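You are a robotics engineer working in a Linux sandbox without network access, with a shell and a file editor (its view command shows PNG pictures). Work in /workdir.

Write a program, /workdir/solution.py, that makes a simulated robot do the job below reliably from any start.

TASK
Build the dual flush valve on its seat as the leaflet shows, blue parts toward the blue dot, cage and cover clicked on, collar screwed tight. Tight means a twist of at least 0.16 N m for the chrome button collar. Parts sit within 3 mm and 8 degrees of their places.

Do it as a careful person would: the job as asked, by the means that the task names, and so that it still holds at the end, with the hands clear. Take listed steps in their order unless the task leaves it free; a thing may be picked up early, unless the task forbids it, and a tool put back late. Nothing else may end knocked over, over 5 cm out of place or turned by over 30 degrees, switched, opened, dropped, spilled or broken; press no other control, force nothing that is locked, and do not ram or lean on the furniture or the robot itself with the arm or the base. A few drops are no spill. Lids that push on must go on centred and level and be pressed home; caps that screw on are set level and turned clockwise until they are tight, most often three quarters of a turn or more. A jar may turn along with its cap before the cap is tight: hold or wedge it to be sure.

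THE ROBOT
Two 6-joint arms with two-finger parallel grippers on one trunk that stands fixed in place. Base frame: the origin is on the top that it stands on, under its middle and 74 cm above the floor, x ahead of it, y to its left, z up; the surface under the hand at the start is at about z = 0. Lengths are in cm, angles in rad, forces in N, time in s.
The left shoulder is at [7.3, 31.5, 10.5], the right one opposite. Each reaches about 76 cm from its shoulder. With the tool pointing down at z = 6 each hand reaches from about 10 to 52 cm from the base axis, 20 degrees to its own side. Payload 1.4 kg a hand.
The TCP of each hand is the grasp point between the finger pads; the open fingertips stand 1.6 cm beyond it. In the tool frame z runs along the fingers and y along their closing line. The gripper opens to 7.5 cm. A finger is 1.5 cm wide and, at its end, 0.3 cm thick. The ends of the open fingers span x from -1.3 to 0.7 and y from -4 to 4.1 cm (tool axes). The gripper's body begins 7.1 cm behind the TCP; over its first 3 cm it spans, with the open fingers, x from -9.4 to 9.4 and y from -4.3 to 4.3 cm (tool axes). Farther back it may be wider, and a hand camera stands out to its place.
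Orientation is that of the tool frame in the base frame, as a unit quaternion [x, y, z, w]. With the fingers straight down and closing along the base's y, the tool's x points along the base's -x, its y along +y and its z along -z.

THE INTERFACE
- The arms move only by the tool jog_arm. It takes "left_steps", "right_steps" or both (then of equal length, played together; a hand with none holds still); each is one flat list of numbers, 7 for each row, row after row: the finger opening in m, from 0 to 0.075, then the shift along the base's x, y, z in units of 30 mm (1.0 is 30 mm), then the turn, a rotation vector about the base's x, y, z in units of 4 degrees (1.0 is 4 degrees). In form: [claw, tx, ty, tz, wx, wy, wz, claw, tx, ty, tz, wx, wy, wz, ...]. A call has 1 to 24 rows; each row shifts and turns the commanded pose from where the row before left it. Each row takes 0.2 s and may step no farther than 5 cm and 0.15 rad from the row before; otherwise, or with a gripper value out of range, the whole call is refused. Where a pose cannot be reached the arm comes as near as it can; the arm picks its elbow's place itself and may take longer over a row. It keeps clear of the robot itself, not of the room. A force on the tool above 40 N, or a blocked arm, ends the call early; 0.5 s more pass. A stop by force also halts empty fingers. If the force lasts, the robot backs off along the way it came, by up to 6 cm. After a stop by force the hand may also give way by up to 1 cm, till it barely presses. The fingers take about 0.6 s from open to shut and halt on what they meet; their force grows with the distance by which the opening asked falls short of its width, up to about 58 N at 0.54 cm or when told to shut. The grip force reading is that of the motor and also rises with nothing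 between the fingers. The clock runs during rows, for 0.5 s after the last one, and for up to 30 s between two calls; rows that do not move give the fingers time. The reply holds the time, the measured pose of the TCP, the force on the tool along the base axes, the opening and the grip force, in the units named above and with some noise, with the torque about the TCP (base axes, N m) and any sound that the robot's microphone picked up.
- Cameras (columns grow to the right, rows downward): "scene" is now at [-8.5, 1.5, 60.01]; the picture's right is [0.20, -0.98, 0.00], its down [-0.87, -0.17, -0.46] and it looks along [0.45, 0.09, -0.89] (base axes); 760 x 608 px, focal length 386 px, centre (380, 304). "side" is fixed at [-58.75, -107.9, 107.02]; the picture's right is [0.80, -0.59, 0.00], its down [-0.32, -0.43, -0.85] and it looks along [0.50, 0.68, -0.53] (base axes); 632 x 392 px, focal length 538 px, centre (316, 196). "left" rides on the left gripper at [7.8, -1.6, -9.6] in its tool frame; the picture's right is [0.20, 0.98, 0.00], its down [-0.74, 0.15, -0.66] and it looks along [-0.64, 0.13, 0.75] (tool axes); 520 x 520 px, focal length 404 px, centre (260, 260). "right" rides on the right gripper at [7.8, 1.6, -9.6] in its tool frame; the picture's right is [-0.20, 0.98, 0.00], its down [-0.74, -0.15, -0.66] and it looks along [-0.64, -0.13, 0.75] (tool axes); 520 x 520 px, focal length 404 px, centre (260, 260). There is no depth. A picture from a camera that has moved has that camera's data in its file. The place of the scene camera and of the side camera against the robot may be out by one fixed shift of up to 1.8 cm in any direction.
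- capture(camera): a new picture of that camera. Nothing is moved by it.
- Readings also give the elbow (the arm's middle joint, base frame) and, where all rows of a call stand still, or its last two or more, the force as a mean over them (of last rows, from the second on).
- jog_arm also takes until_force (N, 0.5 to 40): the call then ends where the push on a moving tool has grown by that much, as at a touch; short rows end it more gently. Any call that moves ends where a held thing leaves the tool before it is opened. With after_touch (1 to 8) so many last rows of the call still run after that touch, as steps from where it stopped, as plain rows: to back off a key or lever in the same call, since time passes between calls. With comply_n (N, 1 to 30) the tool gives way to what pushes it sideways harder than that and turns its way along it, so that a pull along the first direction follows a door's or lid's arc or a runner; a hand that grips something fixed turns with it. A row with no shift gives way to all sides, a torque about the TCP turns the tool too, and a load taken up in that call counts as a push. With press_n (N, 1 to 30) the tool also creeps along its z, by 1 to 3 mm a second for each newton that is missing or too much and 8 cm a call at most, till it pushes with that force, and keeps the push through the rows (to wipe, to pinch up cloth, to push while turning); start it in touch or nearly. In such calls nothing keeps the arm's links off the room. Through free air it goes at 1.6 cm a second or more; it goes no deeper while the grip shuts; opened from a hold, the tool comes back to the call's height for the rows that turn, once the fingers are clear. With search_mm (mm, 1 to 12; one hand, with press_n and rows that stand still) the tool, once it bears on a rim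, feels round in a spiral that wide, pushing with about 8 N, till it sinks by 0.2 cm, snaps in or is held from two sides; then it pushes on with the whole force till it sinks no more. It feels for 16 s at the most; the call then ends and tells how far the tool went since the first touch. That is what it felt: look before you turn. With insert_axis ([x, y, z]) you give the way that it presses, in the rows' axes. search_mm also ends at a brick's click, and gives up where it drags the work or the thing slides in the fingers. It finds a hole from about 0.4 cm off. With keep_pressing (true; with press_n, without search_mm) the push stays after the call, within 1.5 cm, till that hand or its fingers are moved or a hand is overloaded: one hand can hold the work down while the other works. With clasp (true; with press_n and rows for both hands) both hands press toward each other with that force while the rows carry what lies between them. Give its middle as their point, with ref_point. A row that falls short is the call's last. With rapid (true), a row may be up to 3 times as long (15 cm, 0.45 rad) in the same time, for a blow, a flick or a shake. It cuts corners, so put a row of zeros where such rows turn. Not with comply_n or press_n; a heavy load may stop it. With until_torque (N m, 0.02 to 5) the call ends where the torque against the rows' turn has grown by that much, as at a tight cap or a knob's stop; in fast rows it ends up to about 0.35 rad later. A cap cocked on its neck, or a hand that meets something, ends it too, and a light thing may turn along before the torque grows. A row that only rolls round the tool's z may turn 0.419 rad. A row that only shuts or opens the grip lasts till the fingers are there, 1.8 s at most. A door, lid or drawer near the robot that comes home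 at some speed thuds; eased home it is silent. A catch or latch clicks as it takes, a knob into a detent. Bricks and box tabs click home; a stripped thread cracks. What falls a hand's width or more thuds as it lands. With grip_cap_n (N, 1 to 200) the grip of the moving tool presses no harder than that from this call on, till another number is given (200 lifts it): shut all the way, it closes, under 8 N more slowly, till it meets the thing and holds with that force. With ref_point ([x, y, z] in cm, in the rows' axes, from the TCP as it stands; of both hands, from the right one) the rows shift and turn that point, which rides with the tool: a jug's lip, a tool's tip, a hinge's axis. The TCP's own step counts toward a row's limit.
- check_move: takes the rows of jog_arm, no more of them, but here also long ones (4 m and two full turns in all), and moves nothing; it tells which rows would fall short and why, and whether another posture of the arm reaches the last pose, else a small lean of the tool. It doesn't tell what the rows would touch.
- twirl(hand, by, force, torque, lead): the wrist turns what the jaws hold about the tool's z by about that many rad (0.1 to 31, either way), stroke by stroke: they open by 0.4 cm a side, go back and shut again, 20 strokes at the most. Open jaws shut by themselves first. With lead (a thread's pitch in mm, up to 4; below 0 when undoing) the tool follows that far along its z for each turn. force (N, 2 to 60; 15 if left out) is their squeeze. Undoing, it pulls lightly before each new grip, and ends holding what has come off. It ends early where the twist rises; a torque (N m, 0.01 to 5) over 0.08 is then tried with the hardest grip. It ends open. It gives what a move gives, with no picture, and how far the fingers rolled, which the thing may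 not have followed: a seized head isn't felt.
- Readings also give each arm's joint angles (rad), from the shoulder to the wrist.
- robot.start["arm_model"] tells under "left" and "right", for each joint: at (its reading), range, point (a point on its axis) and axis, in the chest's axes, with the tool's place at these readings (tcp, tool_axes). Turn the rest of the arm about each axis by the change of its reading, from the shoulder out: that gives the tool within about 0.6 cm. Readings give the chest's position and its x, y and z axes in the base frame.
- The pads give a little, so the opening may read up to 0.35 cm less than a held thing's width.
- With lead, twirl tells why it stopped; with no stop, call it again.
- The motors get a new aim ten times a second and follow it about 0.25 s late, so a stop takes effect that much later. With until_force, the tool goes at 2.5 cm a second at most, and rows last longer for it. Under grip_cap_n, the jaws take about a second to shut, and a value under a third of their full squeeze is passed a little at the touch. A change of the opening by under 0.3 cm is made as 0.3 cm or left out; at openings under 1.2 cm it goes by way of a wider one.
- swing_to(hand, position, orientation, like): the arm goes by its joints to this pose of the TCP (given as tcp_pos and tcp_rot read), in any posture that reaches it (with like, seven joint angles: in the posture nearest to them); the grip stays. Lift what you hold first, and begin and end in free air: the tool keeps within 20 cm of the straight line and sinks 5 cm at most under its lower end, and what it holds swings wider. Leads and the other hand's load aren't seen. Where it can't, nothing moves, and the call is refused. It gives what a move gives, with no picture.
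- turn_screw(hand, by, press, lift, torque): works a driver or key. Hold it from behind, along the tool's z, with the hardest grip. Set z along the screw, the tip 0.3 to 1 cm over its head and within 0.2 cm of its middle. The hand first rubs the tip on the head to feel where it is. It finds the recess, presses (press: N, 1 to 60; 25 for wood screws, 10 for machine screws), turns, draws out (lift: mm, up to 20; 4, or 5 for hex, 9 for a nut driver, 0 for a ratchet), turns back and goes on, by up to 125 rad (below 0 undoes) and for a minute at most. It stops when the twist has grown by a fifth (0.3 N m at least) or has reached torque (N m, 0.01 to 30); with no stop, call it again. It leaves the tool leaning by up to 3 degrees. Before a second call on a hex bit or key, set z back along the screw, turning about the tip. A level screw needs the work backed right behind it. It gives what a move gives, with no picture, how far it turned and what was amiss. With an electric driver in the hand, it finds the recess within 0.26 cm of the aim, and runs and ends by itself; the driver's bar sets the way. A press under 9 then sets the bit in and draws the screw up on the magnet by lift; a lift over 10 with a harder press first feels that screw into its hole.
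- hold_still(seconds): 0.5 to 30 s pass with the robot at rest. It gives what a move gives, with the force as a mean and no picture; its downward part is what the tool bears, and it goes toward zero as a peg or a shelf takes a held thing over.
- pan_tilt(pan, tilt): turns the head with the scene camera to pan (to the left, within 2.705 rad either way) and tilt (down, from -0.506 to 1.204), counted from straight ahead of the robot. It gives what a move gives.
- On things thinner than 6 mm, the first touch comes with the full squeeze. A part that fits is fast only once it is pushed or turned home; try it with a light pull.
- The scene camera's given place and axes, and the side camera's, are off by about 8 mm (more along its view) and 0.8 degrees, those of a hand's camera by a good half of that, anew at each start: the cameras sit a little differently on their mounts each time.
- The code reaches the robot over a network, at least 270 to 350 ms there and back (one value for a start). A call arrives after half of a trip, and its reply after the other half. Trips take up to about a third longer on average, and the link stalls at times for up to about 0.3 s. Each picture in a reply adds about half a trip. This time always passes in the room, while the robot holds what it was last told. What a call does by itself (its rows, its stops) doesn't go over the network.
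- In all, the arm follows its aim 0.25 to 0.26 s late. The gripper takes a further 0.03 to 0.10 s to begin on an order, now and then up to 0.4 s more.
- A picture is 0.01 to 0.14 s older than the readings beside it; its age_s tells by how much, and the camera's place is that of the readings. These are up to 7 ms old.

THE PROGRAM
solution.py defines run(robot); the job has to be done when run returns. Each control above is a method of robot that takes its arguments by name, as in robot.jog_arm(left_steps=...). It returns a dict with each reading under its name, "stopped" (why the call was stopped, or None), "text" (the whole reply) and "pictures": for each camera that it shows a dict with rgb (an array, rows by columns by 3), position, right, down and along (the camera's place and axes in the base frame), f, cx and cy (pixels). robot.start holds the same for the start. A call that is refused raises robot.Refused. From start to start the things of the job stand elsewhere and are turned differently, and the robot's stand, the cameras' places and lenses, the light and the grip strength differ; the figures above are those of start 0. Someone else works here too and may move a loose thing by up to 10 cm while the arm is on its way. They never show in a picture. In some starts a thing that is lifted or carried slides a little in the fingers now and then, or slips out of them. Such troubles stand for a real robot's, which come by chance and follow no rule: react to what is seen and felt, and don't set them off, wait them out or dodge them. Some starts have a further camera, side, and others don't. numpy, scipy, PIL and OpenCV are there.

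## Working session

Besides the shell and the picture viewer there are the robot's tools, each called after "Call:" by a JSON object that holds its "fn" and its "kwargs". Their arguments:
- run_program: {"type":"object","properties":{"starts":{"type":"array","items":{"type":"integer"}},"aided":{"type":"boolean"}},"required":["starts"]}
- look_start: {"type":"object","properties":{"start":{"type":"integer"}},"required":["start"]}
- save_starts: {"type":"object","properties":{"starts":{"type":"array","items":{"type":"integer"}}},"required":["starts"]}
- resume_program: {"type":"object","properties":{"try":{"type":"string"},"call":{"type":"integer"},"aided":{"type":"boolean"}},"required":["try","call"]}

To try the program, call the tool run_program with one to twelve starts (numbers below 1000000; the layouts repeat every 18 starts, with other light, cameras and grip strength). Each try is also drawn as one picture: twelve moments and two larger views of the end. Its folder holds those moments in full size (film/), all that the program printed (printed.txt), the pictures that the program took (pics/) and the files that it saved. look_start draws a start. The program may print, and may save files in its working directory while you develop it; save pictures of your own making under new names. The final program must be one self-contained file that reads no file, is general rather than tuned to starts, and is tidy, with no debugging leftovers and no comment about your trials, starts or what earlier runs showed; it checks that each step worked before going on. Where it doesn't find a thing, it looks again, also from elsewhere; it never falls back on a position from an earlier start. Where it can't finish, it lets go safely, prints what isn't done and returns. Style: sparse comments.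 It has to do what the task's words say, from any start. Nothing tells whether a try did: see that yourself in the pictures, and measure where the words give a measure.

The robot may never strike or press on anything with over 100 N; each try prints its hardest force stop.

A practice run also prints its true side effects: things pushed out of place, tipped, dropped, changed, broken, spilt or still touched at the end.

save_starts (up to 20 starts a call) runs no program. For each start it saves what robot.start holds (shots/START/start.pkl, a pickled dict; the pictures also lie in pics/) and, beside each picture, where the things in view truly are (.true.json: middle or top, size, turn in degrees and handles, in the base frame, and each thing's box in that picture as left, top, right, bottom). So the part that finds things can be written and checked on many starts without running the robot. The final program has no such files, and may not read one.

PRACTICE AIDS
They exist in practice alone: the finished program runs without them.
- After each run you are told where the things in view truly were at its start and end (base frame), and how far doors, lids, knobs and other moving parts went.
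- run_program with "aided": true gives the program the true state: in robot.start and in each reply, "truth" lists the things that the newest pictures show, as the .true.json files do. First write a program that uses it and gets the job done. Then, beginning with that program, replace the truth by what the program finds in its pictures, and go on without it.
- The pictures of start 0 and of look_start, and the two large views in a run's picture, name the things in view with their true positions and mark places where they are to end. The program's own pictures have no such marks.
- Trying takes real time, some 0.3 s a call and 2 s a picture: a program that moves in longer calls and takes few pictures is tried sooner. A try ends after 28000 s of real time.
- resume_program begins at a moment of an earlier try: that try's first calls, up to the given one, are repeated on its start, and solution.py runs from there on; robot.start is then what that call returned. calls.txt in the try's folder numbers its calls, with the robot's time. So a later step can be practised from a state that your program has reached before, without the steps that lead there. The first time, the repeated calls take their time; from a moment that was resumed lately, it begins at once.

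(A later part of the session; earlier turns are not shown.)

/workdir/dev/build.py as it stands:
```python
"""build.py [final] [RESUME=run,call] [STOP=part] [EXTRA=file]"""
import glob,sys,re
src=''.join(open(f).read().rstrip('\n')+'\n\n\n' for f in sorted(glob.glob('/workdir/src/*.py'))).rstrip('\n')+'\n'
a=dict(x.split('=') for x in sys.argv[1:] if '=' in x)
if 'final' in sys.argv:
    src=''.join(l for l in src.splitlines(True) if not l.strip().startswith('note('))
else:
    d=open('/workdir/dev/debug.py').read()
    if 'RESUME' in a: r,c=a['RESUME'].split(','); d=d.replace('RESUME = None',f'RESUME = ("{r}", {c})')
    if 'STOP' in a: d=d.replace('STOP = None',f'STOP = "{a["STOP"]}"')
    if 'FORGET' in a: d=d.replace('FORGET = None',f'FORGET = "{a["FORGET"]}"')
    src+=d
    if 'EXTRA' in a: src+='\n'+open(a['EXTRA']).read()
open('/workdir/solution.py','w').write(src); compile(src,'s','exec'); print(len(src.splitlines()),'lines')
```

```bash
cd /workdir && cat src/g_arm.py dev/debug.py
```

```text
# ---------------------------------------------------------------- moving an arm

# The joints' friction, as half their dead band in rad, and their stiffness in N m / rad.
PLAY = np.array([6.5, 11, 10, 9, 8, 6]) / 1e3
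STIFFNESS = np.array([80, 90, 85, 9, 10, 10])
GEARING = np.array([1, 1, 1.009, 1, 1, 1])


class Trouble(Exception):
    """A step did not go as planned; it may be tried again after a new look."""


class OutOfReach(Trouble):
    """The arm went as far as its joints let it."""


MISHAPS = (Trouble, ArithmeticError, LookupError, ValueError)


class Listener:
    """The robot, with a count of the catches that it has heard snap shut and not pop open again."""

    def __init__(self, robot):
        self.robot, self.start, self.clicks = robot, robot.start, 0

    def __getattr__(self, name):
        def call(**arguments):
            try:
                reply = getattr(self.robot, name)(**arguments)
            except self.robot.Refused as refusal:
                raise Trouble(f"the robot refused {name} ({refusal})") from None
            heard = "".join(reply["text"].split("heard:")[1:])
            self.clicks += heard.count("snap") - heard.count("pop")
            return reply
        return call


def windup(side, q, force):
    """How far the soft joints must be commanded past q for the tool to push down with force."""
    T, points, axes = chain(side, q)
    lever = T[..., None, :3, 3] - points
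    return -force * np.cross(axes, lever)[..., 2] / 100 / STIFFNESS


def may_press(side, q, force):
    """Whether the command for such a push stays near enough to the tool for the robot not to call the arm blocked."""
    wound = q + windup(side, q, force)
    return (np.linalg.norm((forward(side, wound) - forward(side, q))[..., :3, 3], axis=-1) < 14.3) & (margin(wound) > 0.06)


class Arm:
    """One arm. Its poses and joint angles are the true ones, as far as the calibration tells them."""

    def __init__(self, robot, name):
        self.robot, self.name, self.side = robot, name, SIDE[name]
        self.zero_error, self.footing = 1.7 * (1 - GEARING), np.eye(4)
        self.read(robot.start)
        self.aim, self.target, self.opening = self.reading, self.q, min(self.width, 7.5)
        self.given_mount = inv(self.reading) @ View(robot.start["pictures"][name]).T
        self.mount = self.given_mount
        self.held = self.grip = None
        self.span, self.squeeze, self.match = 0.0, 200, 1.0

    def read(self, reply):
        self.reading = pose(quat_matrix(reply[self.name + "_tcp_rot"]), reply[self.name + "_tcp_pos"])
        self.width = reply[self.name + "_gripper_width"]
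        self.force = np.array(reply.get(self.name + "_mean force", reply[self.name + "_wrist_force"]))
        self.torque = np.array(reply[self.name + "_wrist_torque"])

    def true_pose(self, motors):
        return self.footing @ forward(self.side, motors * GEARING + self.zero_error)

    def motors(self, q):
        return (inverse(self.side, inv(self.footing) @ forward(self.side, q)) - self.zero_error) / GEARING

    @property
    def q(self):
        return inverse(self.side, self.T)

    @property
    def T(self):
        return self.true_pose(inverse(self.side, self.reading))

    @property
    def aimed(self):
        return forward(self.side, self.target)

    def touches(self):
        return self.force[2] > 5.5

    def fingers(self):
        return Body(jaws_shape(round(self.width, 1)), self.T)

    def picture(self):
        view = View(self.robot.capture(camera=self.name)["pictures"][self.name], self.T @ self.mount)
        view.arm, view.joints = self, inverse(self.side, self.reading)
        view.screens = [(self.fingers().shape, inv(self.mount))]
        view.size[1] *= 0.82
        return view

    def jog(self, steps, **modes):
        rows = [np.r_[self.opening / 100, d[:3] / 3, d[3:] / (4 * DEG)] for d in steps]
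        reply = self.robot.jog_arm(**{self.name + "_steps": np.concatenate(rows).tolist()}, grip_cap_n=self.squeeze, **modes)
        self.read(reply)
        stopped = reply["stopped"] or ("out of reach" if "out of reach" in reply["text"] else "")
        if self.held and self.opening == 0 and ("left the tool" in stopped or self.width < max(self.span - 0.7, 0.25)):
            self.held.lose((self.T @ self.grip @ shift(*self.held.shape.middle))[:3, 3], fell=True)
            stopped, self.held = f"the {self.held.name} slipped out", None
        if stopped and not ("search_mm" in modes and self.held):
            self.aim, self.target = self.reading, self.q
            raise (OutOfReach if stopped == "out of reach" else Trouble)(f"the {self.name} arm stopped short ({stopped})")

    def play(self, poses):
        """Commands the poses, one to a row."""
        steps, at = [], self.aim
        for T in poses:
            d = gap(at, T)
            n = int(max(norm(d[:3]) / 4.8, norm(d[3:]) / 0.145)) + 1
            steps, at = steps + [d / n] * n, T
        for k in range(0, len(steps), 24):
            self.jog(steps[k:k + 24])
        self.aim = at

    def follow(self, path, free=False, force=0.0):
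        """Runs through joint angles, each joint led by its friction; in free air the lag that is left is learnt."""
        path = np.asarray(path)
        lead = PLAY * np.clip(np.diff(np.vstack([self.target, path]), axis=0) / 3e-4, -1, 1)
        commands = self.motors(path) + lead + windup(self.side, path, force)
        self.play(forward(self.side, np.vstack([commands, commands[-1]])))
        self.target = path[-1]
        if free and not self.touches():
            miss, travel = self.q - path[-1], path[-1] - path[max(len(path) - 5, 0)]
            share = 1.0 if np.abs(miss).max() > 0.03 else 0.45 * (travel * lead[-1] > 0.009 * PLAY)
            self.aim = forward(self.side, commands[-1] + share * miss)

    def swing(self, corners):
        """Moves through free air, straight in joint angles from corner to corner."""
        path = []
        for a, b in zip([self.target] + list(corners), corners):
            T = forward(self.side, np.linspace(a, b, 9))
            moves = np.array([gap(A, B) for A, B in zip(T, T[1:])])
            length, turn = np.linalg.norm(moves.reshape(-1, 2, 3), axis=2).sum(0)
            t = np.linspace(0, 1, int(max(length / 3, turn / 0.1, np.abs(b - a).max() / 0.1)) + 3)[1:, None]
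            path += list(a + (b - a) * (t - 0.6 * np.sin(2 * PI * t) / (2 * PI)))
        self.follow(path, free=True)

    def slide(self, T, pace=1.0, free=False):
        """Moves the tool straight to T, by pace at each row."""
        d = gap(self.aimed, T)
        n = int(max(norm(d[:3]), 20 * norm(d[3:])) / pace) + 1
        path = inverse(self.side, np.array([nudge(self.aimed, d * t) for t in np.linspace(0, 1, n + 1)[1:]]))
        if margin(path).min() < min(0.04, margin(self.target)):
            raise Trouble(f"the {self.name} arm cannot reach that far")
        self.follow(path, free)

    def run_in(self, T, approach):
        """Runs up to T from the offset approach, so that every joint arrives in motion and its lag is learnt."""
        q = inverse(self.side, T)
        if margin(q) < 0.04:
            raise Trouble(f"the {self.name} arm cannot reach that far")
        run_up = q - inverse(self.side, pose(p=approach) @ T)
        run_up = np.where(run_up < -1e-6, -1, 1) * np.maximum(np.abs(run_up), 0.012)
        self.follow(np.clip(q - np.outer((1, 1, 1 / 2, 1 / 6, 0), run_up), LOW + 0.02, HIGH - 0.02), free=True)

    def rise(self, height):
        """Goes straight up, or as nearly so as the joints allow."""
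        path = inverse(self.side, shift(z=np.linspace(0, height, int(height / 0.6) + 2)[1:]) @ self.aimed)
        with suppress(OutOfReach):
            self.follow(np.clip(path, LOW + 0.06, HIGH - 0.06))

    def reach(self, T):
        """Runs the open fingers in to T along their own direction; on if they end too shallow, again if too deep."""
        early = 0.0
        for _ in range(4):
            self.slide(T @ shift(z=-3.2), 1.2, free=True)
            self.run_in(T @ shift(z=-2.4), -0.8 * T[:3, 2])
            self.slide(T @ shift(z=-early), 0.4)
            for _ in range(3):
                short = gap(self.T, T)[:3]
                if 0.14 < short @ T[:3, 2] < 1.5 and not self.touches():
                    self.slide(pose(p=0.8 * short) @ self.aimed, 0.3)
            miss = gap(T, self.T)[:3] @ T[:3, :3]
            note("reach", arm=self, miss=gap(T, self.T), crept=gap(T, self.aimed)[:3].round(2))
            if norm(miss / (0.3, 0.4, 0.16)) < 1 or self.touches():
                break
            early = max(early + miss[2], 0) + 0.1
        if norm(miss) > 0.6:
            self.slide(self.aimed @ shift(z=-3), free=True)
            raise Trouble(f"the {self.name} hand was held up on its way in")

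    def settle(self, T, within, approach):
        """Brings the held part to T precisely; backs off if it meets something."""
        for attempt in range(12):
            self.run_in(T @ inv(self.grip), approach)
            note("settle", arm=self, q=((self.q - self.target) * 1e3).round(1), miss=gap(T, self.T @ self.grip))
            if self.touches():
                return self.rise(1.5)
            if self.held.misses_by(self.T @ self.grip, T) < within * (0.85 + 0.04 * attempt):
                break

    def sink(self, depth, down=-UP, force=3, **modes):
        """Lets the tool creep down by depth, or till it bears on something with force; gives how far it went."""
        start, gone = self.reading, 0.0
        while gone < depth - 0.2:
            rows = int(np.clip((depth - gone) / 0.31 + 0.9, 2, 24))
            self.jog(np.zeros((rows, 6)), press_n=force, insert_axis=list(down), **modes)
            before, gone = gone, gap(start, self.reading)[:3] @ down
            note("sink", arm=self, rows=rows, gone=round(float(gone), 2), miss=gap(start, self.reading))
            if modes or gone - before < 0.2 * (rows - 1.3):
                break
        self.target = self.q
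        wound = forward(self.side, self.target + windup(self.side, self.target, np.clip(self.force[2] - 1.3, 0, 8)))
        self.aim = pose(p=gap(start, self.reading)[:3] + UP * gap(self.aimed, wound)[2]) @ self.aim
        return gone

    def press(self, force):
        """Pushes straight down about this hard where the tool stands; 0 ends the push."""
        start = inverse(self.side, self.aim)
        wound = windup(self.side, self.target, force)
        end = self.motors(self.target) + wound + PLAY * np.clip(wound / PLAY, -1, 1)
        path = np.linspace(start, end, int(np.abs(end - start).max() / 0.02) + 2)[1:]
        self.play(forward(self.side, np.vstack([path, end, end])))

    def jaws(self, opening, squeeze=200):
        self.opening, self.squeeze = float(np.clip(opening, 0, 7.5)), squeeze
        self.play([self.aim] * 2)


# ================================================================ development only
import os, pickle, time, traceback
np.set_printoptions(precision=2, suppress=True, linewidth=200)
DEV = dict(n=0, calls=0, log=open("log.txt", "w"), t0=time.time(), job=None, truth={})
RESUME = None
STOP = None
FORGET = None


def say(*a):
    print(f"[{DEV['calls']}]", *a, file=DEV["log"], flush=True)


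def six(d):
    return "[" + " ".join(f"{x * 10:.1f}" for x in d[:3]) + "mm " + " ".join(f"{x / DEG:.1f}" for x in d[3:]) + "deg]"


def overlay(view, edges):
    im = cv2.resize(view.rgb[:int(view.size[1]), :, ::-1], None, fx=1.5, fy=1.5, interpolation=cv2.INTER_CUBIC)
    for e in edges:
        if e.view is view and len(e.local):
            px = view.project(move(e.body.T, e.local))
            ok = (e.score * np.exp(-0.5 * e.misses() ** 2)).max(1) > 0.25 if hasattr(e, "score") else np.ones(len(px), bool)
            for p, o in zip(px, ok):
                q = ((p + 0.5) * 1.5 - 0.5) * 16
                cv2.circle(im, (int(q[0]), int(q[1])), 14, (255, 0, 255) if o else (0, 255, 255), -1, cv2.LINE_AA, 4)
    return im


def save(tag, views, edges):
    name = f"o{DEV['calls']:04d}_{tag.replace(' ', '_')}.jpg"
    cv2.imwrite(name, np.hstack([overlay(v, edges) for v in views]), [cv2.IMWRITE_JPEG_QUALITY, 80])


def state_of(job):
    arms = [{k: v for k, v in vars(a).items() if k not in ("robot", "held")} | {"held": a.held and a.held.name} for a in job.arms]
    things = {t.name: {k: v for k, v in vars(t).items() if k in ("T", "doubt", "fitted", "not_at", "last_seen", "odds")} for t in job.things}
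    return dict(arms=arms, things=things, head_error=job.head_error, clicks=job.robot.clicks)


def restore(job, s):
    names = {t.name: t for t in job.things}
    for t in job.things:
        vars(t).update(s["things"][t.name])
    for a, d in zip(job.arms, s["arms"]):
        vars(a).update(d)
        a.held = names.get(d["held"])
    job.head_error = s["head_error"]
    job.robot.clicks = s.get("clicks", sum(p.fitted and p.push > 0 for p in job.parts))
    for p in job.parts:
        if FORGET and FORGET in p.name: p.T = None
        if p.fitted:
            p.T = p.spun_like(p.T, p.home())


def checkpoint(tag=""):
    if DEV["job"] is not None:
        DEV.setdefault("states", {})[DEV["calls"]] = pickle.dumps(state_of(DEV["job"]))


def note(tag, **k):
    part, arm = k.get("part"), k.get("arm")
    name = part.name if part else ""
    if tag == "calibrated":
        m = k["misfit"][:6 * len(k["sightings"])].reshape(-1, 6) * spread(0.08, 0.2)
        say(tag, len(k["sightings"]), "seat", k["x"][:3], (k["x"][3:].reshape(2, -1) * k["doubts"] * np.r_[[1e3] * 11, 10, 10, 10]).round().astype(int).tolist(), "rms", six(np.sqrt((m ** 2).mean(0))))
    elif tag == "begin":
        if part.fitted:
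            return
        say("=====", name, f"{time.time() - DEV['t0']:.0f}s")
        checkpoint()
        if STOP and name == STOP:
            raise SystemExit
    elif tag == "plan":
        G = k["G"]
        say(tag, name, arm.name, "cost %.1f+%.1f" % k["cost"], "tilt %.0f" % (np.arctan2(-G[2, 0], -G[2, 2]) / DEG), "tcp z %.2f" % G[2, 3], "at", part.T[:3, 3],
            k.get("release", ""), [(T[:2, 3].round(), round(T[2, 2], 1)) for T in k.get("chain", [])])
    elif tag == "inspect":
        b = Body(part.shape, k["T"])
        e = Edges(k["view"], b, k["bodies"] + [b])
        if len(e.local) > 3:
            e.search(2)
        say(tag, name, "score %.2f" % k["score"], "edges %.2f %.0f" % (e.support() if len(e.local) > 3 else (0, 0)), "moved", six(gap(part.T, part.spun_like(k["T"], part.T))), "z %.2f" % k["T"][2, 3])
        save("inspect " + name, [k["view"]], [e])
    elif tag in ("held", "placed"):
        sup = lambda f: " ".join("%.2f/%.0f" % e.support() for e in k["edges"] if f(e) and len(e.local) > 3)
        say(tag, name, "own", sup(lambda e: e.body is part), "base", sup(lambda e: e.body is part.base), *(("grip", six(k["moved"]), "local", six(k["local"])) if tag == "held" else ()))
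        save(tag + " " + name, k["views"], k["edges"])
    elif tag == "slips":
        if k["best"] > k["first"] * 1.03 or k["best"] < 0.3:
            say("SLIP", name, "%.2f -> %.2f" % (k["first"], k["best"]), six(k["moved"]))
    elif tag == "valve view":
        if len(k["scores"]) > 1:
            say("VIEW", k["scores"], six(k["moved"]))
    elif tag == "trouble":
        say("TROUBLE", k["what"] if isinstance(k["what"], Trouble) else "\n".join(l for l in traceback.format_exc().splitlines() if not l.strip().startswith(("~", "^")))[-900:])
    elif tag in ("hover", "result"):
        say("  " + tag, name, six(k["off"]))
    elif arm is not None:
        say("  " + tag, {a: b for a, b in k.items() if a not in ("arm", "miss", "part")}, six(k["miss"]) if "miss" in k else "", "F", arm.force, "M", arm.torque, "w", arm.width)
    else:
        say(tag, k)


class Spy:
    def __init__(self, robot):
        self.inner, self.start, self.Refused = robot, robot.start, robot.Refused

    def __getattr__(self, name):
        def call(**k):
            reply = getattr(self.inner, name)(**k)
            DEV["calls"] += 1
            if name == "jog_arm":
                DEV.setdefault("jogs", []).append((DEV["calls"], k, {a: b for a, b in reply.items() if a != "pictures"}))
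            extra = [l for l in reply["text"].split("\n") if not l.startswith(("left_", "right_", "clock", "chest", "head pan", "left joints", "right joints"))]
            if name == "jog_arm" and (reply["stopped"] or any(w in reply["text"].lower() for w in ("reach", "heard"))):
                say("   REPLY", reply["stopped"], extra)
            for t in reply.get("truth") or []:
                DEV["truth"][t["name"]] = t
            return reply
        return call


real_run, real_init, real_survey = run, Job.__init__, Job.survey


def dev_init(self, robot):
    if RESUME:
        robot.start = pickle.load(open(f"/workdir/runs/{RESUME[0]}/start.pkl", "rb"))
    pickle.dump(robot.start, open("start.pkl", "wb"))
    real_init(self, robot)
    DEV["job"] = self


def dev_survey(self):
    if RESUME and DEV["calls"]:
        pass
    elif RESUME:
        DEV["calls"] = RESUME[1]
        states = pickle.load(open(f"/workdir/runs/{RESUME[0]}/states.pkl", "rb"))
        if RESUME[1] in states:
            restore(self, pickle.loads(states[RESUME[1]]))
        else:
            s, args = pickle.loads(pickle.load(open(f"/workdir/runs/{RESUME[0]}/looks.pkl", "rb"))[RESUME[1], "sight_placed"])
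            restore(self, s)
            names = {t.name: t for t in self.things} | {a.name: a for a in self.arms}
            self.verify([names[n] for n in args[0]], names[args[1]])
            if names[args[1]].beside():
                self.verify([names[n] for n in args[0]], names[args[1]].twin)
    else:
        real_survey(self)
        say("found", {t.name: None if t.T is None else t.middle()[:2].round(1).tolist() for t in self.things})
        DEV["found"] = 1
    return True


Job.__init__, Job.survey = dev_init, dev_survey


def hook(name):
    real = getattr(Job, name)

    def hooked(self, *a, **k):
        DEV.setdefault("looks", {})[DEV["calls"], name] = pickle.dumps((state_of(self), [[getattr(y, "name", None) for y in x] if isinstance(x, list) else None if isinstance(x, View) else getattr(x, "name", x) for x in a]))
        return real(self, *a, **k)
    setattr(Job, name, hooked)


for n in ("sight_held", "inspect", "sight_placed", "plan", "search"):
    hook(n)


def run(robot):
    try:
        real_run(Spy(robot))
    except SystemExit:
        checkpoint()
    except Exception:
        say("\n".join(l for l in traceback.format_exc().splitlines() if not l.strip().startswith(("~", "^")))[-900:])
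        print(traceback.format_exc().splitlines()[-1])
    finally:
        say("end", f"{time.time() - DEV['t0']:.0f}s")
        pickle.dump(DEV.get("states", {}), open("states.pkl", "wb"))
        pickle.dump(DEV.get("jogs", []), open("jogs.pkl", "wb"))
        pickle.dump(DEV.get("looks", {}), open("looks.pkl", "wb"))
```

```bash
cd /workdir && cat src/a_geom.py src/d_fit.py
```

```text
"""Builds the dual flush valve with two arms, guided by 3D models fitted to the pictures. Lengths in cm."""
from contextlib import suppress
from copy import copy
from functools import lru_cache

import cv2
import numpy as np
from scipy.optimize import least_squares
from scipy.spatial import ConvexHull

cv2.setNumThreads(1)
PI = np.pi
DEG = PI / 180
UP = np.array([0.0, 0.0, 1.0])


# ---------------------------------------------------------------- geometry

def rot(w):
    return cv2.Rodrigues(np.asarray(w, float))[0]


def rotvec(R):
    v = np.array([R[2, 1] - R[1, 2], R[0, 2] - R[2, 0], R[1, 0] - R[0, 1]]) / 2
    s, c = norm(v), (R[0, 0] + R[1, 1] + R[2, 2] - 1) / 2
    if s > 1e-6:
        return v * (np.arctan2(s, c) / s)
    return v if c > 0 else cv2.Rodrigues(np.ascontiguousarray(R))[0].ravel()


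def axis_turn(i, angle):
    R = np.zeros(np.shape(angle) + (3, 3))
    j, k = (i + 1) % 3, (i + 2) % 3
    R[..., i, i] = 1
    R[..., j, j] = R[..., k, k] = np.cos(angle)
    R[..., k, j] = np.sin(angle)
    R[..., j, k] = -R[..., k, j]
    return R


def rx(angle):
    return axis_turn(0, angle)


def ry(angle):
    return axis_turn(1, angle)


def rz(angle):
    return axis_turn(2, angle)


def pose(R=np.eye(3), p=(0, 0, 0)):
    T = np.zeros(np.broadcast_shapes(np.shape(R)[:-2], np.shape(p)[:-1]) + (4, 4))
    T[..., :3, :3], T[..., :3, 3], T[..., 3, 3] = R, p, 1
    return T


def shift(x=0.0, y=0.0, z=0.0):
    return pose(p=np.stack(np.broadcast_arrays(x, y, z), -1))


def inv(T):
    R = np.swapaxes(T[..., :3, :3], -1, -2)
    return pose(R, -(R @ T[..., :3, 3:])[..., 0])


def move(T, P):
    """Points P (3 or n x 3) carried by the pose or poses T."""
    P = np.asarray(P, float)
    return P @ np.swapaxes(T[..., :3, :3], -1, -2) + (T[..., None, :3, 3] if P.ndim > 1 else T[..., :3, 3])


def nudge(T, d):
    """T shifted by d[:3] and turned about its own origin by d[3:], in base axes."""
    return pose(rot(d[3:]) @ T[:3, :3], T[:3, 3] + d[:3])


def gap(A, B):
    """The nudge that takes A to B."""
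    return np.concatenate([B[:3, 3] - A[:3, 3], rotvec(B[:3, :3] @ A[:3, :3].T)])


def norm(v):
    return float(np.sqrt(np.dot(v, v)))


def unit(v):
    v = np.asarray(v, float)
    return v / (np.linalg.norm(v, axis=-1, keepdims=True) + 1e-12)


def wrap(a, period=2 * PI):
    return (a + period / 2) % period - period / 2


def yaw_of(T):
    return np.arctan2(T[..., 1, 0], T[..., 0, 0])


def lean_of(T):
    return np.arccos(np.clip(T[..., 2, 2], -1, 1))


def turn_onto(a, b):
    v = np.cross(a, b)
    return rot(unit(v) * np.arctan2(norm(v), np.dot(a, b)))


def quat_matrix(q):
    q = unit(q) * (1 if q[3] >= 0 else -1)
    return rot(unit(q[:3]) * 2 * np.arctan2(norm(q[:3]), q[3]))


# ---------------------------------------------------------------- fitting models to pictures

def tint(rgb):
    x = np.log(np.maximum(rgb, 0) + 8.0)
    return np.stack([x[..., 0] - x[..., 1], x[..., 1] - x[..., 2], x.mean(-1)], -1)


class View:
    """A picture with its camera's pose T, which a fit may refine."""

    def __init__(self, picture, T=None):
        self.rgb = np.ascontiguousarray(picture["rgb"])
        self.f, self.centre = picture["f"], np.array([picture["cx"], picture["cy"]]) - 0.5
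        u, _, v = np.linalg.svd(np.array([picture["right"], picture["down"], picture["along"]], float).T)
        self.T = pose(u @ v, picture["position"]) if T is None else T
        self.size = np.array(self.rgb.shape[1::-1])
        self.smooth = cv2.GaussianBlur(self.rgb.astype(np.float32), (0, 0), 0.6)
        self.screens, self.balls, self.arm = [], np.zeros((0, 4)), None
        c = tint(self.smooth[::6, ::6].reshape(-1, 3))
        brown = (np.abs(c[:, :2] - TINT[TABLE, :2]) < 0.2).all(1) & (c[:, 0] > 0.75 * c[:, 1])
        self.bias = np.array([0, 0, 4.5])
        if brown.sum() > 200:
            self.bias = np.median(c[brown], 0) - TINT[TABLE]

    def project(self, P):
        c = (np.asarray(P, float) - self.T[:3, 3]) @ self.T[:3, :3]
        return self.centre + self.f * c[..., :2] / np.maximum(c[..., 2:], 0.5)

    def rays(self, px):
        d = (np.asarray(px, float) - self.centre) / self.f
        return unit(np.concatenate([d, np.ones(d.shape[:-1] + (1,))], -1)) @ self.T[:3, :3].T

    def ground(self, px, z=0.0):
        d = self.rays(px)
        return self.T[:3, 3] + d * ((z - self.T[2, 3]) / np.minimum(d[..., 2:], -1e-3))

    def inside(self, px, border=2):
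        return ((px > border) & (px < self.size - 1 - border)).all(-1)

    def sample(self, px):
        px = np.asarray(px, np.float32)
        flat = px.reshape(len(px), -1, 2)
        return cv2.remap(self.smooth, flat, None, cv2.INTER_LINEAR, borderMode=cv2.BORDER_REPLICATE).reshape(
            px.shape[:-1] + (3,))

    def hidden(self, P):
        """Which points lie behind the robot's links."""
        eye = self.T[:3, 3]
        rays, to = unit(P - eye), self.balls[:, :3] - eye
        ahead = rays @ to.T
        near = (to ** 2).sum(1) - ahead ** 2 < self.balls[:, 3] ** 2
        return (near & (ahead > 0) & (ahead < np.linalg.norm(P - eye, axis=1)[:, None])).any(1)

    def scenery(self, bodies):
        return list(bodies) + [Body(shape, self.T @ T) for shape, T in self.screens]


class Edges:
    """The visible edges of one body in one view, and the picture's edges that may match them."""

    def __init__(self, view, body, bodies):
        self.view, self.body = view, body
        eye = view.T[:3, 3]
        local, along = body.shape.edges(move(inv(body.T), eye))
        P = move(body.T, local)
        px = view.project(P)
        step = (view.project(P + 0.01 * along @ body.T[:3, :3].T) - px) * 100
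        length = np.linalg.norm(step, axis=1)
        k = np.flatnonzero(view.inside(px, 3) & (length > 0.25) & ((P - eye) @ view.T[:3, 2] > 2))
        k = k[~view.hidden(P[k])]
        scenery = view.scenery(bodies)
        depth = np.linalg.norm(P[k] - eye, axis=1)
        seen = cast(scenery, eye, unit(P[k] - eye))[0] > depth - 0.05
        k, depth = k[seen], depth[seen]
        across = unit(step[k])[:, ::-1] * [1, -1]
        reach = np.minimum(0.5, 0.03 * view.f / depth)[:, None]
        (da, ma, na, _), (db, mb, nb, _) = (cast(scenery, eye, view.rays(px[k] + s * reach * across)) for s in (-1, 1))
        apart = np.abs(da - db) > 0.5
        real = ((ma != mb) | apart | ((na * nb).sum(1) < 0.85)) & (np.minimum(da, db) > depth - 0.6)
        self.index, self.local, self.px, self.across = k[real], local[k[real]], px[k[real]], across[real]
        self.sides = np.c_[ma, mb][real]
        self.front = (db < da)[real].astype(int)
        self.apart = apart[real]
        self.rise = (nb[:, 2] - na[:, 2])[real]
        plain = (ma == mb)[real]
        self.weight = np.minimum(length[self.index] / 4, 1.5) * np.where(plain, 0.35, 1.0)

    def strength(self, colours, spread):
        """How well colour profiles across the edges (last but one axis) look like these edges at each step."""
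        d = np.diff(colours, axis=-2)
        light = d.mean(-1)
        size = np.sqrt(light ** 2 + ((d - light[..., None]) ** 2).sum(-1))
        c = tint(colours) - self.view.bias
        n = colours.shape[-2]
        at = np.arange(n - 1)
        a, b = c[:, np.maximum(at - spread + 1, 0)], c[:, np.minimum(at + spread, n - 1)]
        want_a, want_b = TINT[self.sides[:, 0]][:, None], TINT[self.sides[:, 1]][:, None]
        scale = np.array([1, 1, 0.3])
        want, got = (want_b - want_a) * scale, (b - a) * scale
        share = (want * got).sum(-1) / ((want ** 2).sum(-1) + 1e-6)
        plain = (self.sides[:, 0] == self.sides[:, 1])[:, None]
        shiny = (self.sides == CHROME).any(1)[:, None]
        shade = np.where((self.rise[:, None] * light < 0) & (np.abs(self.rise) > 0.45)[:, None], 0.35, 1.0)
        fit = np.where(shiny, 0.8, np.where(plain, shade, np.clip(share / 0.4, 0.06, 1)))
        off = [np.linalg.norm((x - w)[..., :2], axis=-1) / (0.22 + 0.5 * np.linalg.norm(w[..., :2], axis=-1))
               for x, w in ((a, want_a), (b, want_b))]
        own = np.where(plain, np.maximum(*off), np.where(self.front[:, None] == 0, *off))
        fit = fit * np.where(shiny, 1.0, 1 / (1 + own ** 4))
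        contrast = (np.abs(got[..., 2]) / 0.3 + np.linalg.norm(got[..., :2], axis=-1))
        contrast = np.minimum(contrast, size * 2 * spread / (colours[:, 1:].mean(-1) + 8) * 2)
        return size, fit * contrast ** 2 / (contrast ** 2 + 0.15 ** 2)

    def search(self, reach):
        """Keeps the best few edges within reach pixels across each model edge."""
        s = np.arange(-reach - 1.5, reach + 1.6, 0.5)
        line = self.px[:, None] + s[None, :, None] * self.across[:, None]
        side = self.across[:, None, ::-1] * [1, -1]
        colours = sum(self.view.sample(line + t * side) for t in (-1.2, 0, 1.2)) / 3
        size, score = self.strength(colours, 3)
        size = cv2.GaussianBlur(size, (3, 1), 0)
        low, mid, high = size[:, :-2], size[:, 1:-1], size[:, 2:]
        score = np.where((mid > low) & (mid >= high), score[:, 1:-1], 0)
        where = (s[1:-2] + 0.25) + 0.25 * (low - high) / np.minimum(low - 2 * mid + high, -1e-6)
        best = np.argsort(-score * np.exp(-(where / (2 * reach)) ** 2), 1)[:, :4]
        self.score = np.take_along_axis(score, best, 1)
        self.offset = np.where(self.score > 0, np.take_along_axis(where, best, 1), 99.0)

    def misses(self):
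        px = self.view.project(move(self.body.T, self.local))
        return self.offset - ((px - self.px) * self.across).sum(1)[:, None]

    def matched(self, blur):
        """Offset of each point to its likeliest edge, and the weight of that match."""
        miss = self.misses()
        w = self.score * np.exp(-0.5 * (miss / blur) ** 2)
        total = w.sum(1)
        return (w * miss).sum(1) / (total + 1e-9), self.weight * total / (total + 0.15)

    def slopes(self):
        """How the points move across their edges with a nudge of the body and of the camera."""
        view = self.view
        P = move(self.body.T, self.local)
        c = (P - view.T[:3, 3]) @ view.T[:3, :3]
        g = np.c_[self.across, -(self.across * c[:, :2]).sum(1) / c[:, 2]] * (view.f / c[:, 2:]) @ view.T[:3, :3].T
        return np.c_[g, np.cross(P - self.body.T[:3, 3], g)], -np.c_[g, np.cross(P - view.T[:3, 3], g)]

    def support(self, blur=1.0):
        """The share of the model's edges that the picture bears out, and how much edge there is."""
        if len(self.local) <= 3:
            return 0.0, 0.0
        best = (self.score * np.exp(-0.5 * (self.misses() / blur) ** 2)).max(1)
        return float(best @ self.weight / self.weight.sum()), float(self.weight.sum())

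    def best_shift(self, reach, step=1.0, most=160):
        """The shift of the whole outline in the picture, within reach pixels, that fits best."""
        k = np.argsort(-self.weight * (1 + 0.8 * np.sin(np.arange(len(self.weight)) * 2.4)))[:most]
        few = object.__new__(Edges)
        few.view = self.view
        for name in ("px", "across", "sides", "front", "rise", "weight"):
            setattr(few, name, getattr(self, name)[k])
        g = np.arange(-reach, reach + 0.1, step)
        shifts = np.stack(np.meshgrid(g, g), -1).reshape(-1, 2)
        shifts = shifts[np.linalg.norm(shifts, axis=1) <= reach]
        side = few.across[:, ::-1] * [1, -1]
        lanes = np.arange(-reach, reach + 2.9, 3.0)
        s = np.arange(-reach - 3, reach + 3.1, 1.0)
        maps = []
        for lane in lanes:
            line = (few.px + lane * side)[:, None] + s[None, :, None] * few.across[:, None]
            maps.append(few.strength(self.view.sample(line), 2)[1])
        maps = np.stack(maps, 1).astype(np.float32)
        maps = cv2.GaussianBlur(maps.reshape(-1, len(s) - 1), (0, 0), sigmaX=max(1.0, reach / 14), sigmaY=0.01)
        maps = maps.reshape(len(k), len(lanes), -1)
        i = np.rint((side @ shifts.T + reach) / 3).astype(int)
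        j = np.rint(few.across @ shifts.T + reach + 2.5).astype(int)
        total = few.weight @ maps[np.arange(len(k))[:, None], i, j] / few.weight.sum()
        best = np.argmax(total * (1 - 0.15 * (shifts ** 2).sum(1) / reach ** 2))
        return shifts[best], float(total[best])


class Tie:
    """A belief that thing.T @ handle lies at expected in the frame of base (or the base frame), within spread."""

    def __init__(self, thing, spread, base=None, handle=None, expected=None):
        self.thing, self.base, self.spread = thing, base, np.asarray(spread, float)
        self.handle = np.eye(4) if handle is None else handle
        self.expected = self.now() if expected is None else expected

    def now(self):
        T = self.thing.T @ self.handle
        return T if self.base is None else inv(self.base.T) @ T

    def linear(self):
        """The scaled error along the expected frame's axes, and its slopes for both ends."""
        want = self.expected if self.base is None else self.base.T @ self.expected
        got = self.thing.T @ self.handle
        axes = np.kron(np.eye(2), want[:3, :3].T) / self.spread[:, None]
        slopes = {}
        for end, sign in ((self.thing, 1), (self.base, -1)):
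            if end is not None:
                J = np.eye(6)
                J[:3, 3:] = np.cross(np.eye(3), got[:3, 3] - end.T[:3, 3]).T
                slopes[id(end)] = sign * axes @ J
        return axes @ gap(want, got), slopes


def spread(length, angle):
    return np.r_[np.broadcast_to(length, 3), np.broadcast_to(angle, 3) * DEG]


def fit(pairs, bodies, free, ties, reaches=(8, 4, 2.5), noise=1.0):
    """Moves the free views and bodies till the edges of each (view, body) pair match the pictures."""
    slot = {id(thing): slice(6 * i, 6 * i + 6) for i, thing in enumerate(free)}
    for reach in reaches:
        found = [Edges(view, body, bodies) for view, body in pairs]
        used = [e for e in found if len(e.local) > 3]
        for e in used:
            e.search(reach)
        for blur in np.maximum(reach * np.array([0.6, 0.45, 0.33, 0.25, 0.25]), 0.7):
            H, g = np.eye(6 * len(free)) * 1e-4, np.zeros(6 * len(free))
            terms = []
            for e in used:
                miss, w = e.matched(blur)
                w = np.sqrt(w) / (noise * max(1.0, blur))
                terms.append((-miss * w, {id(end): J * w[:, None] for end, J in zip((e.body, e.view), e.slopes())}))
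            for error, slopes in terms + [tie.linear() for tie in ties]:
                ends = [(slot[key], J) for key, J in slopes.items() if key in slot]
                for a, Ja in ends:
                    g[a] += Ja.T @ error
                    for b, Jb in ends:
                        H[a, b] += Ja.T @ Jb
            step = -np.linalg.solve(H, g)
            for thing in free:
                thing.T = nudge(thing.T, step[slot[id(thing)]])
    return found, np.linalg.inv(H)
```

```bash
cd /workdir && python3 dev/build.py && grep -l "slipped out" runs/*/log.txt | while read f; do echo "== $f"; grep -n -B4 -A3 "slipped out" $f | cut -c1-150 | grep -v settle | head -12; done | tail -90
```

```text
2435 lines
== runs/042_start25/log.txt
313-[491] inspect green button score 0.83 edges 0.87 67 moved [-2.2 -2.8 4.6mm 0.1 0.1 0.1deg] z 0.47
314-[494]   reach {} [0.2 -0.1 -0.3mm -0.0 0.4 -0.0deg] F [-0.6  0.2  1.1] M [-0.03  0.02 -0.06] w 6.34
315-[495]   gripped {}  F [-0.45 -0.28  1.08] M [0.03 0.01 0.  ] w 3.93
316-[497]    REPLY stopped in row 13 (right hand): the held thing left the tool; the commanded pose is now the measured one ['stopped in row 13 (right
317:[497] TROUBLE the right arm stopped short (the green button slipped out)
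318-[503] search {'low': {}}
319-[503] plan green button right cost 0.2+7.8 tilt 5 tcp z 2.57 at [ 16.39 -14.06   0.  ]  [(array([19., -7.]), np.float64(1.0))]
320-[507] inspect green button score 0.68 edges 0.80 86 moved [-2.9 -1.5 1.5mm 0.2 0.7 -5.3deg] z 0.16
== runs/044_start47/log.txt
87-[196] inspect cage score 0.51 edges 0.63 384 moved [0.3 0.2 -0.6mm 0.1 0.0 0.1deg] z 3.10
88-[199]   reach {} [-1.1 0.5 -0.9mm -0.1 0.2 0.0deg] F [-1.5  2.  -0.4] M [ 0.03  0.03 -0.03] w 7.5
89-[200]   gripped {}  F [-0.66  1.48  0.06] M [-0.01  0.03 -0.01] w 5.41
90-[202]    REPLY stopped in row 24 (left hand): the held thing left the tool; the commanded pose is now the measured one ['stopped in row 24 (left ha
91:[202] TROUBLE the left arm stopped short (the cage slipped out)
92-[208] search {'low': {}}
93-[208] plan cage right cost 0.2+0.3 tilt 20 tcp z 8.49 at [31.56  1.17  0.  ]  []
94-[211] inspect cage score 0.61 edges 0.78 496 moved [-1.5 3.5 3.3mm 1.1 -0.1 0.3deg] z 0.33
== runs/046_start38/log.txt
13-[57]   hover washer [1.9 2.6 14.9mm 0.4 0.1 0.0deg]
16-[60]    REPLY stopped in row 6 (right hand): the held thing left the tool; the commanded pose is now the measured one ['stopped in row 6 (right han
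17:[60] TROUBLE the right arm stopped short (the washer slipped out)
18-[69] search {'low': {'washer': 0.0}}
19-[71] search {'low': {'washer': 0.0}}
20-[73] search {'low': {'washer': 0.0}}
== runs/046_start43/log.txt
86-[157] inspect blue float score 0.72 edges 0.73 120 moved [-2.7 2.5 0.7mm 0.7 -0.0 0.0deg] z 0.07
87-[160]   reach {} [-1.0 0.5 -0.3mm 0.2 0.1 0.1deg] F [-0.3 -0.4  0.9] M [0.01 0.03 0.05] w 5.81
88-[161]   gripped {}  F [ 0.15 -0.32  0.92] M [0.03 0.01 0.  ] w 3.33
89-[165]    REPLY stopped in row 5 (left hand): the held thing left the tool; the commanded pose is now the measured one ['stopped in row 5 (left hand
90:[165] TROUBLE the left arm stopped short (the blue float slipped out)
91-[170] search {'low': {'blue float': 0.49}}
92-[172] search {'low': {'blue float': 0.5}}
93-[174] search {'low': {'blue float': 0.53}}
```

```bash
cd /workdir/dev && cat t19.py | head -50; cat sum.sh; cat lg.sh; cat replay.py
```

```text
from lib import *
import lib
class R:
    def __init__(s,st): s.start=st
def world(k):
    st=pickle.load(open(f'../shots/{k}/start.pkl','rb')); w=Planner(R(st)); v=View(st['pictures']['scene']); tr=start_truth(k)
    w.leaflet.T=find_leaflet(v,w.leaflet,[])[1]; w.leaflet.doubt=0.7
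    for t in [w.seat]+w.loose[:2]:
        t.T=find(v,t,w.standing())[0][1]
    for p in w.parts:
        n=short(p.name)
        if 'rod' in n:
            sg=np.sign(w.stand.T[1,0])*(1 if 'blue' in n else -1); p.T=w.stand.T@shift(2.1*sg,0,0.6)
        else: p.T=p.at_rest(tr[n]); p.doubt=0.5
    return w
def show(tag,**k):
    if tag=='plan':
        G=k['G']; print(f"{k['part'].name[:1]+k['part'].name[-3:]}:{k['arm'].name[0]} {k['cost'][0]:.1f}+{k['cost'][1]:.1f} t{np.arctan2(-G[2,0],-G[2,2])/DEG:.0f}",end='')
        print("" if 'chain' not in k else f" via{len(k['chain'])}",end=' | ')
lib.note=show
if __name__=='__main__':
  for k in map(int,sys.argv[1:]):
    w=world(k); t0=time.time(); print(k,w.seat.T[:2,3].round(),end=' ')
    if k==int(sys.argv[1]): print([len(grasps(p)[0]) for p in w.parts])
    for p in w.parts:
        try:
            for i in range(6):
                arm,T,G,dest,rel=w.plan(p)
                if rel:
                    if p.twin: arm.held,arm.grip=p,inv(G); print('w%.1f r%.2f'%(p.widths(G),w.release_height(arm,p.base.T@dest)),end=' '); arm.held=None
                    break
                p.T=dest
        except (Trouble,TypeError) as e: print('TROUBLE',e,end=' | ')
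        p.T=p.home(); p.fitted=True; p.doubt=0
    print('%.0fs'%(time.time()-t0))
#!/bin/bash
# sum.sh run-prefix : troubles, odd results and timing
for d in /workdir/runs/$1*; do echo "== $(basename $d) $(tail -1 $d/log.txt)"; grep "TROUBLE\|REPLY\|Error" $d/log.txt | grep -v "heard: snap'\]" | cut -c1-170 | head -${2:-14}
awk '/sunk/{n++} /result/{r++} /set down/{s++} /hover/{h++} END{print "   sunk",n,"results",r,"setdowns",s,"hovers",h}' $d/log.txt; grep "result.*button" $d/log.txt | tail -2; done
#!/bin/bash
# lg.sh run [from call]
grep -v "settle\|\] search" /workdir/runs/$1/log.txt | awk -v c=${2:-0} '{n=$1; gsub(/[][]/,"",n); if (n+0>=c || $1 !~ /^\[/) print}' | sed "s/np.float64//g; s/array//g; s/ M \[[^]]*\]//; s/, 'text': None//" | cut -c1-${3:-230}
"""Offline: restore a job state and serve stored pictures."""
exec(open('/workdir/dev/lib.py').read())
from PIL import Image
def load_pic(path):
    d=json.load(open(path[:-4]+'.json')); d['rgb']=np.array(Image.open(path).convert('RGB')); return d
class Fake:
    class Refused(Exception): pass
    def __init__(s,run): s.run=run; s.start=pickle.load(open(f'/workdir/runs/{run}/start.pkl','rb')); s.queue=[]
    def capture(s,camera):
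        f=s.queue.pop(0); assert camera in f,(f,camera); return {'pictures':{camera:load_pic(f)},'text':''}
def restored(run,call=None):
    st=pickle.load(open(f'/workdir/runs/{run}/states.pkl','rb')); s=pickle.loads(st[call or max(st)])
    r=Fake(run); job=Job(r); names={t.name:t for t in job.things}
    for t in job.things: vars(t).update(s['things'][t.name])
    for a,d in zip(job.arms,s['arms']): vars(a).update(d); a.held=names.get(d['held'])
    job.head_error=s['head_error']; return job,r
def pic_of(run,call):
    caps=[int(l.split()[0]) for l in open(f'/workdir/runs/{run}/calls.txt') if 'capture' in l]
    fs=sorted((f for f in glob.glob(f'/workdir/runs/{run}/pics/*.png') if not os.path.basename(f).startswith('000_')),key=lambda f:int(os.path.basename(f).split('_')[0]))
    return fs[len(fs)-len(caps)+caps.index(call)]
def looks_of(run,kind=None):
    L=pickle.load(open(f'/workdir/runs/{run}/looks.pkl','rb')); return [(c,k) for c,k in sorted(L) if kind is None or k in kind],L
_jobs={}
def at_look(run,key,L):
    s,args=pickle.loads(L[key])
    if run not in _jobs: r=Fake(run); _jobs[run]=Job(r),r
    job,r=_jobs[run]; names={t.name:t for t in job.things}|{a.name:a for a in job.arms}
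    for t in job.things: vars(t).update(s['things'][t.name])
    for a,d in zip(job.arms,s['arms']): vars(a).update(d); a.held=names.get(d['held'])
    job.head_error=s['head_error']
    args=[[names[y] for y in x] if isinstance(x,list) else names.get(x,x) if isinstance(x,str) else x for x in args]
    r.queue=[]
    for c in (key[0]+1,key[0]+2):
        try: r.queue.append(pic_of(run,c))
        except ValueError: break
    return job,args
```

```bash
cd /workdir && sed -n 1,32p src/b_shape.py && grep -n "def \|^class " src/b_shape.py src/e_kin.py && sed -n '/^class Body/,$p' src/b_shape.py && sed -n '/def distance/,/^$/p' src/b_shape.py && sed -n '/def tool_pose/,/^$/p' src/e_kin.py; cat dev/sub.py
```

```text
# ---------------------------------------------------------------- solid models

TABLE, WOOD, WHITE, GREY, BLACK, RED, GREEN, BLUE, CHROME, STEEL, FINGER = range(11)
# log(R/G), log(G/B) and log brightness of each material in a picture balanced on the table
TINT = np.array([[0.35, 0.28, 0.0], [0.29, 0.45, 0.3], [0.1, 0.1, 0.68], [0.09, 0.09, 0.25], [0.12, 0.1, -0.7],
                 [1.02, 0.28, -0.3], [-0.46, 0.9, -0.05], [-0.38, -0.5, -0.15], [0.2, 0.18, 0.0], [0.12, 0.1, 0.1],
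                 [0.13, 0.12, -0.6]])


class Shape:
    """A solid made of turned profiles and convex blocks; it can be hit by rays and lists its edges."""

    def __init__(self):
        self.cones, self.flats, self.blocks, self.rings, self.lines = [], [], [], [], []

    def turned(self, material, profile, at=(0.0, 0.0)):
        """profile: (radius, height) corners, with the solid on the left going along it."""
        for (r0, z0), (r1, z1) in zip(profile, profile[1:]):
            (self.flats if z0 == z1 else self.cones).append([*at, r0, z0, r1, z1, material])
        self.rings += [[*at, r, z] for r, z in dict.fromkeys(profile) if r > 0]
        return self

    def disc(self, material, at, r, z):
        return self.turned(material, [(r, z + 0.004), (0, z + 0.004)], at)

    def block(self, material, bottom, top):
        """A convex block between two matching polygons."""
        bottom, top = np.array(bottom, float), np.array(top, float)
        planes = ConvexHull(np.vstack([bottom, top])).equations
        self.blocks.append((planes[np.unique(planes.round(5) + 0.0, axis=0, return_index=True)[1]], material))
        for ends in ((bottom, np.roll(bottom, 1, 0)), (top, np.roll(top, 1, 0)), (bottom, top)):
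            self.lines += list(zip(*ends))
src/b_shape.py:10:class Shape:
src/b_shape.py:13:    def __init__(self):
src/b_shape.py:16:    def turned(self, material, profile, at=(0.0, 0.0)):
src/b_shape.py:23:    def disc(self, material, at, r, z):
src/b_shape.py:26:    def block(self, material, bottom, top):
src/b_shape.py:35:    def prism(self, material, outline, z0, z1):
src/b_shape.py:38:    def box(self, material, x0, x1, y0, y1, z0, z1):
src/b_shape.py:41:    def done(self, step=0.3):
src/b_shape.py:68:    def edges(self, eye):
src/b_shape.py:82:    def distance(self, P):
src/b_shape.py:92:    def hit(self, eye, rays):
src/b_shape.py:98:        def keep(t, materials, normal_at):
src/b_shape.py:132:class Body:
src/b_shape.py:135:    def __init__(self, shape, T):
src/b_shape.py:138:    def middle(self):
src/b_shape.py:142:def cast(bodies, eye, rays):
src/e_kin.py:10:def chain(side, q):
src/e_kin.py:27:def forward(side, q):
src/e_kin.py:31:def jacobian(side, q, point):
src/e_kin.py:36:def inverse(side, T):
src/e_kin.py:54:def margin(q):
src/e_kin.py:61:def tool_pose(point, heading, tilt):
src/e_kin.py:66:def beads(a, b, radius, n):
src/e_kin.py:73:def carry_balls(T, balls):
src/e_kin.py:78:def arm_balls(side, q):
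src/e_kin.py:91:def palm_balls(side, width):
src/e_kin.py:99:def finger_balls(width):
class Body:
    """A shape at a pose in the base frame."""

    def __init__(self, shape, T):
        self.shape, self.T = shape, T

    def middle(self):
        return move(self.T, self.shape.middle)


def cast(bodies, eye, rays):
    """Distance, material, normal and body index where rays first meet the bodies or else the table."""
    dist, material = np.full(len(rays), 1e3), np.full(len(rays), TABLE)
    normal, owner = np.tile(UP, (len(rays), 1)), np.full(len(rays), -1)
    for i, body in enumerate(bodies):
        to = body.middle() - eye
        ahead = rays @ to
        k = np.flatnonzero((to @ to - ahead ** 2 < body.shape.radius ** 2) & (ahead > -body.shape.radius))
        for part in np.array_split(k, len(k) // 4000 + 1) if len(k) else ():
            R = body.T[:3, :3]
            t, m, n = body.shape.hit((eye - body.T[:3, 3]) @ R, rays[part] @ R)
            closer = t < dist[part]
            j = part[closer]
            dist[j], material[j], normal[j], owner[j] = t[closer], m[closer], n[closer] @ R.T, i
    return dist, material, normal, owner


    def distance(self, P):
        """About how far points P lie outside the solid, taking its bores as filled."""
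        d = np.full(len(P), np.inf)
        for x, y, r0, z0, r1, z1, _ in self.cones[self.cones[:, 5] > self.cones[:, 3]]:
            out, over = np.hypot(P[:, 0] - x, P[:, 1] - y) - max(r0, r1), np.abs(P[:, 2] - (z0 + z1) / 2) - (z1 - z0) / 2
            d = np.minimum(d, np.where((out > 0) & (over > 0), np.hypot(out, over), np.maximum(out, over)))
        for planes, _ in self.blocks:
            d = np.minimum(d, (P @ planes[:, :3].T + planes[:, 3]).max(1))
        return d

def tool_pose(point, heading, tilt):
    """The tool at point with level jaws, its fingers leaning by tilt from straight down toward heading."""
    return pose(rz(heading) @ ry(-np.asarray(tilt)) @ DOWN, point)

import glob
def _p(p): return glob.glob(f'/workdir/src/{p}_*.py')[0] if len(p)==1 else '/workdir/'+p
def sub(p,a,b):
    p=_p(p); s=open(p).read(); assert s.count(a)==1,(p,s.count(a),a); open(p,'w').write(s.replace(a,b))
def between(p,a,b,new):
    p=_p(p); s=open(p).read(); i=s.index(a); j=s.index(b,i) if b else len(s); open(p,'w').write(s[:i]+new+s[j:])
```

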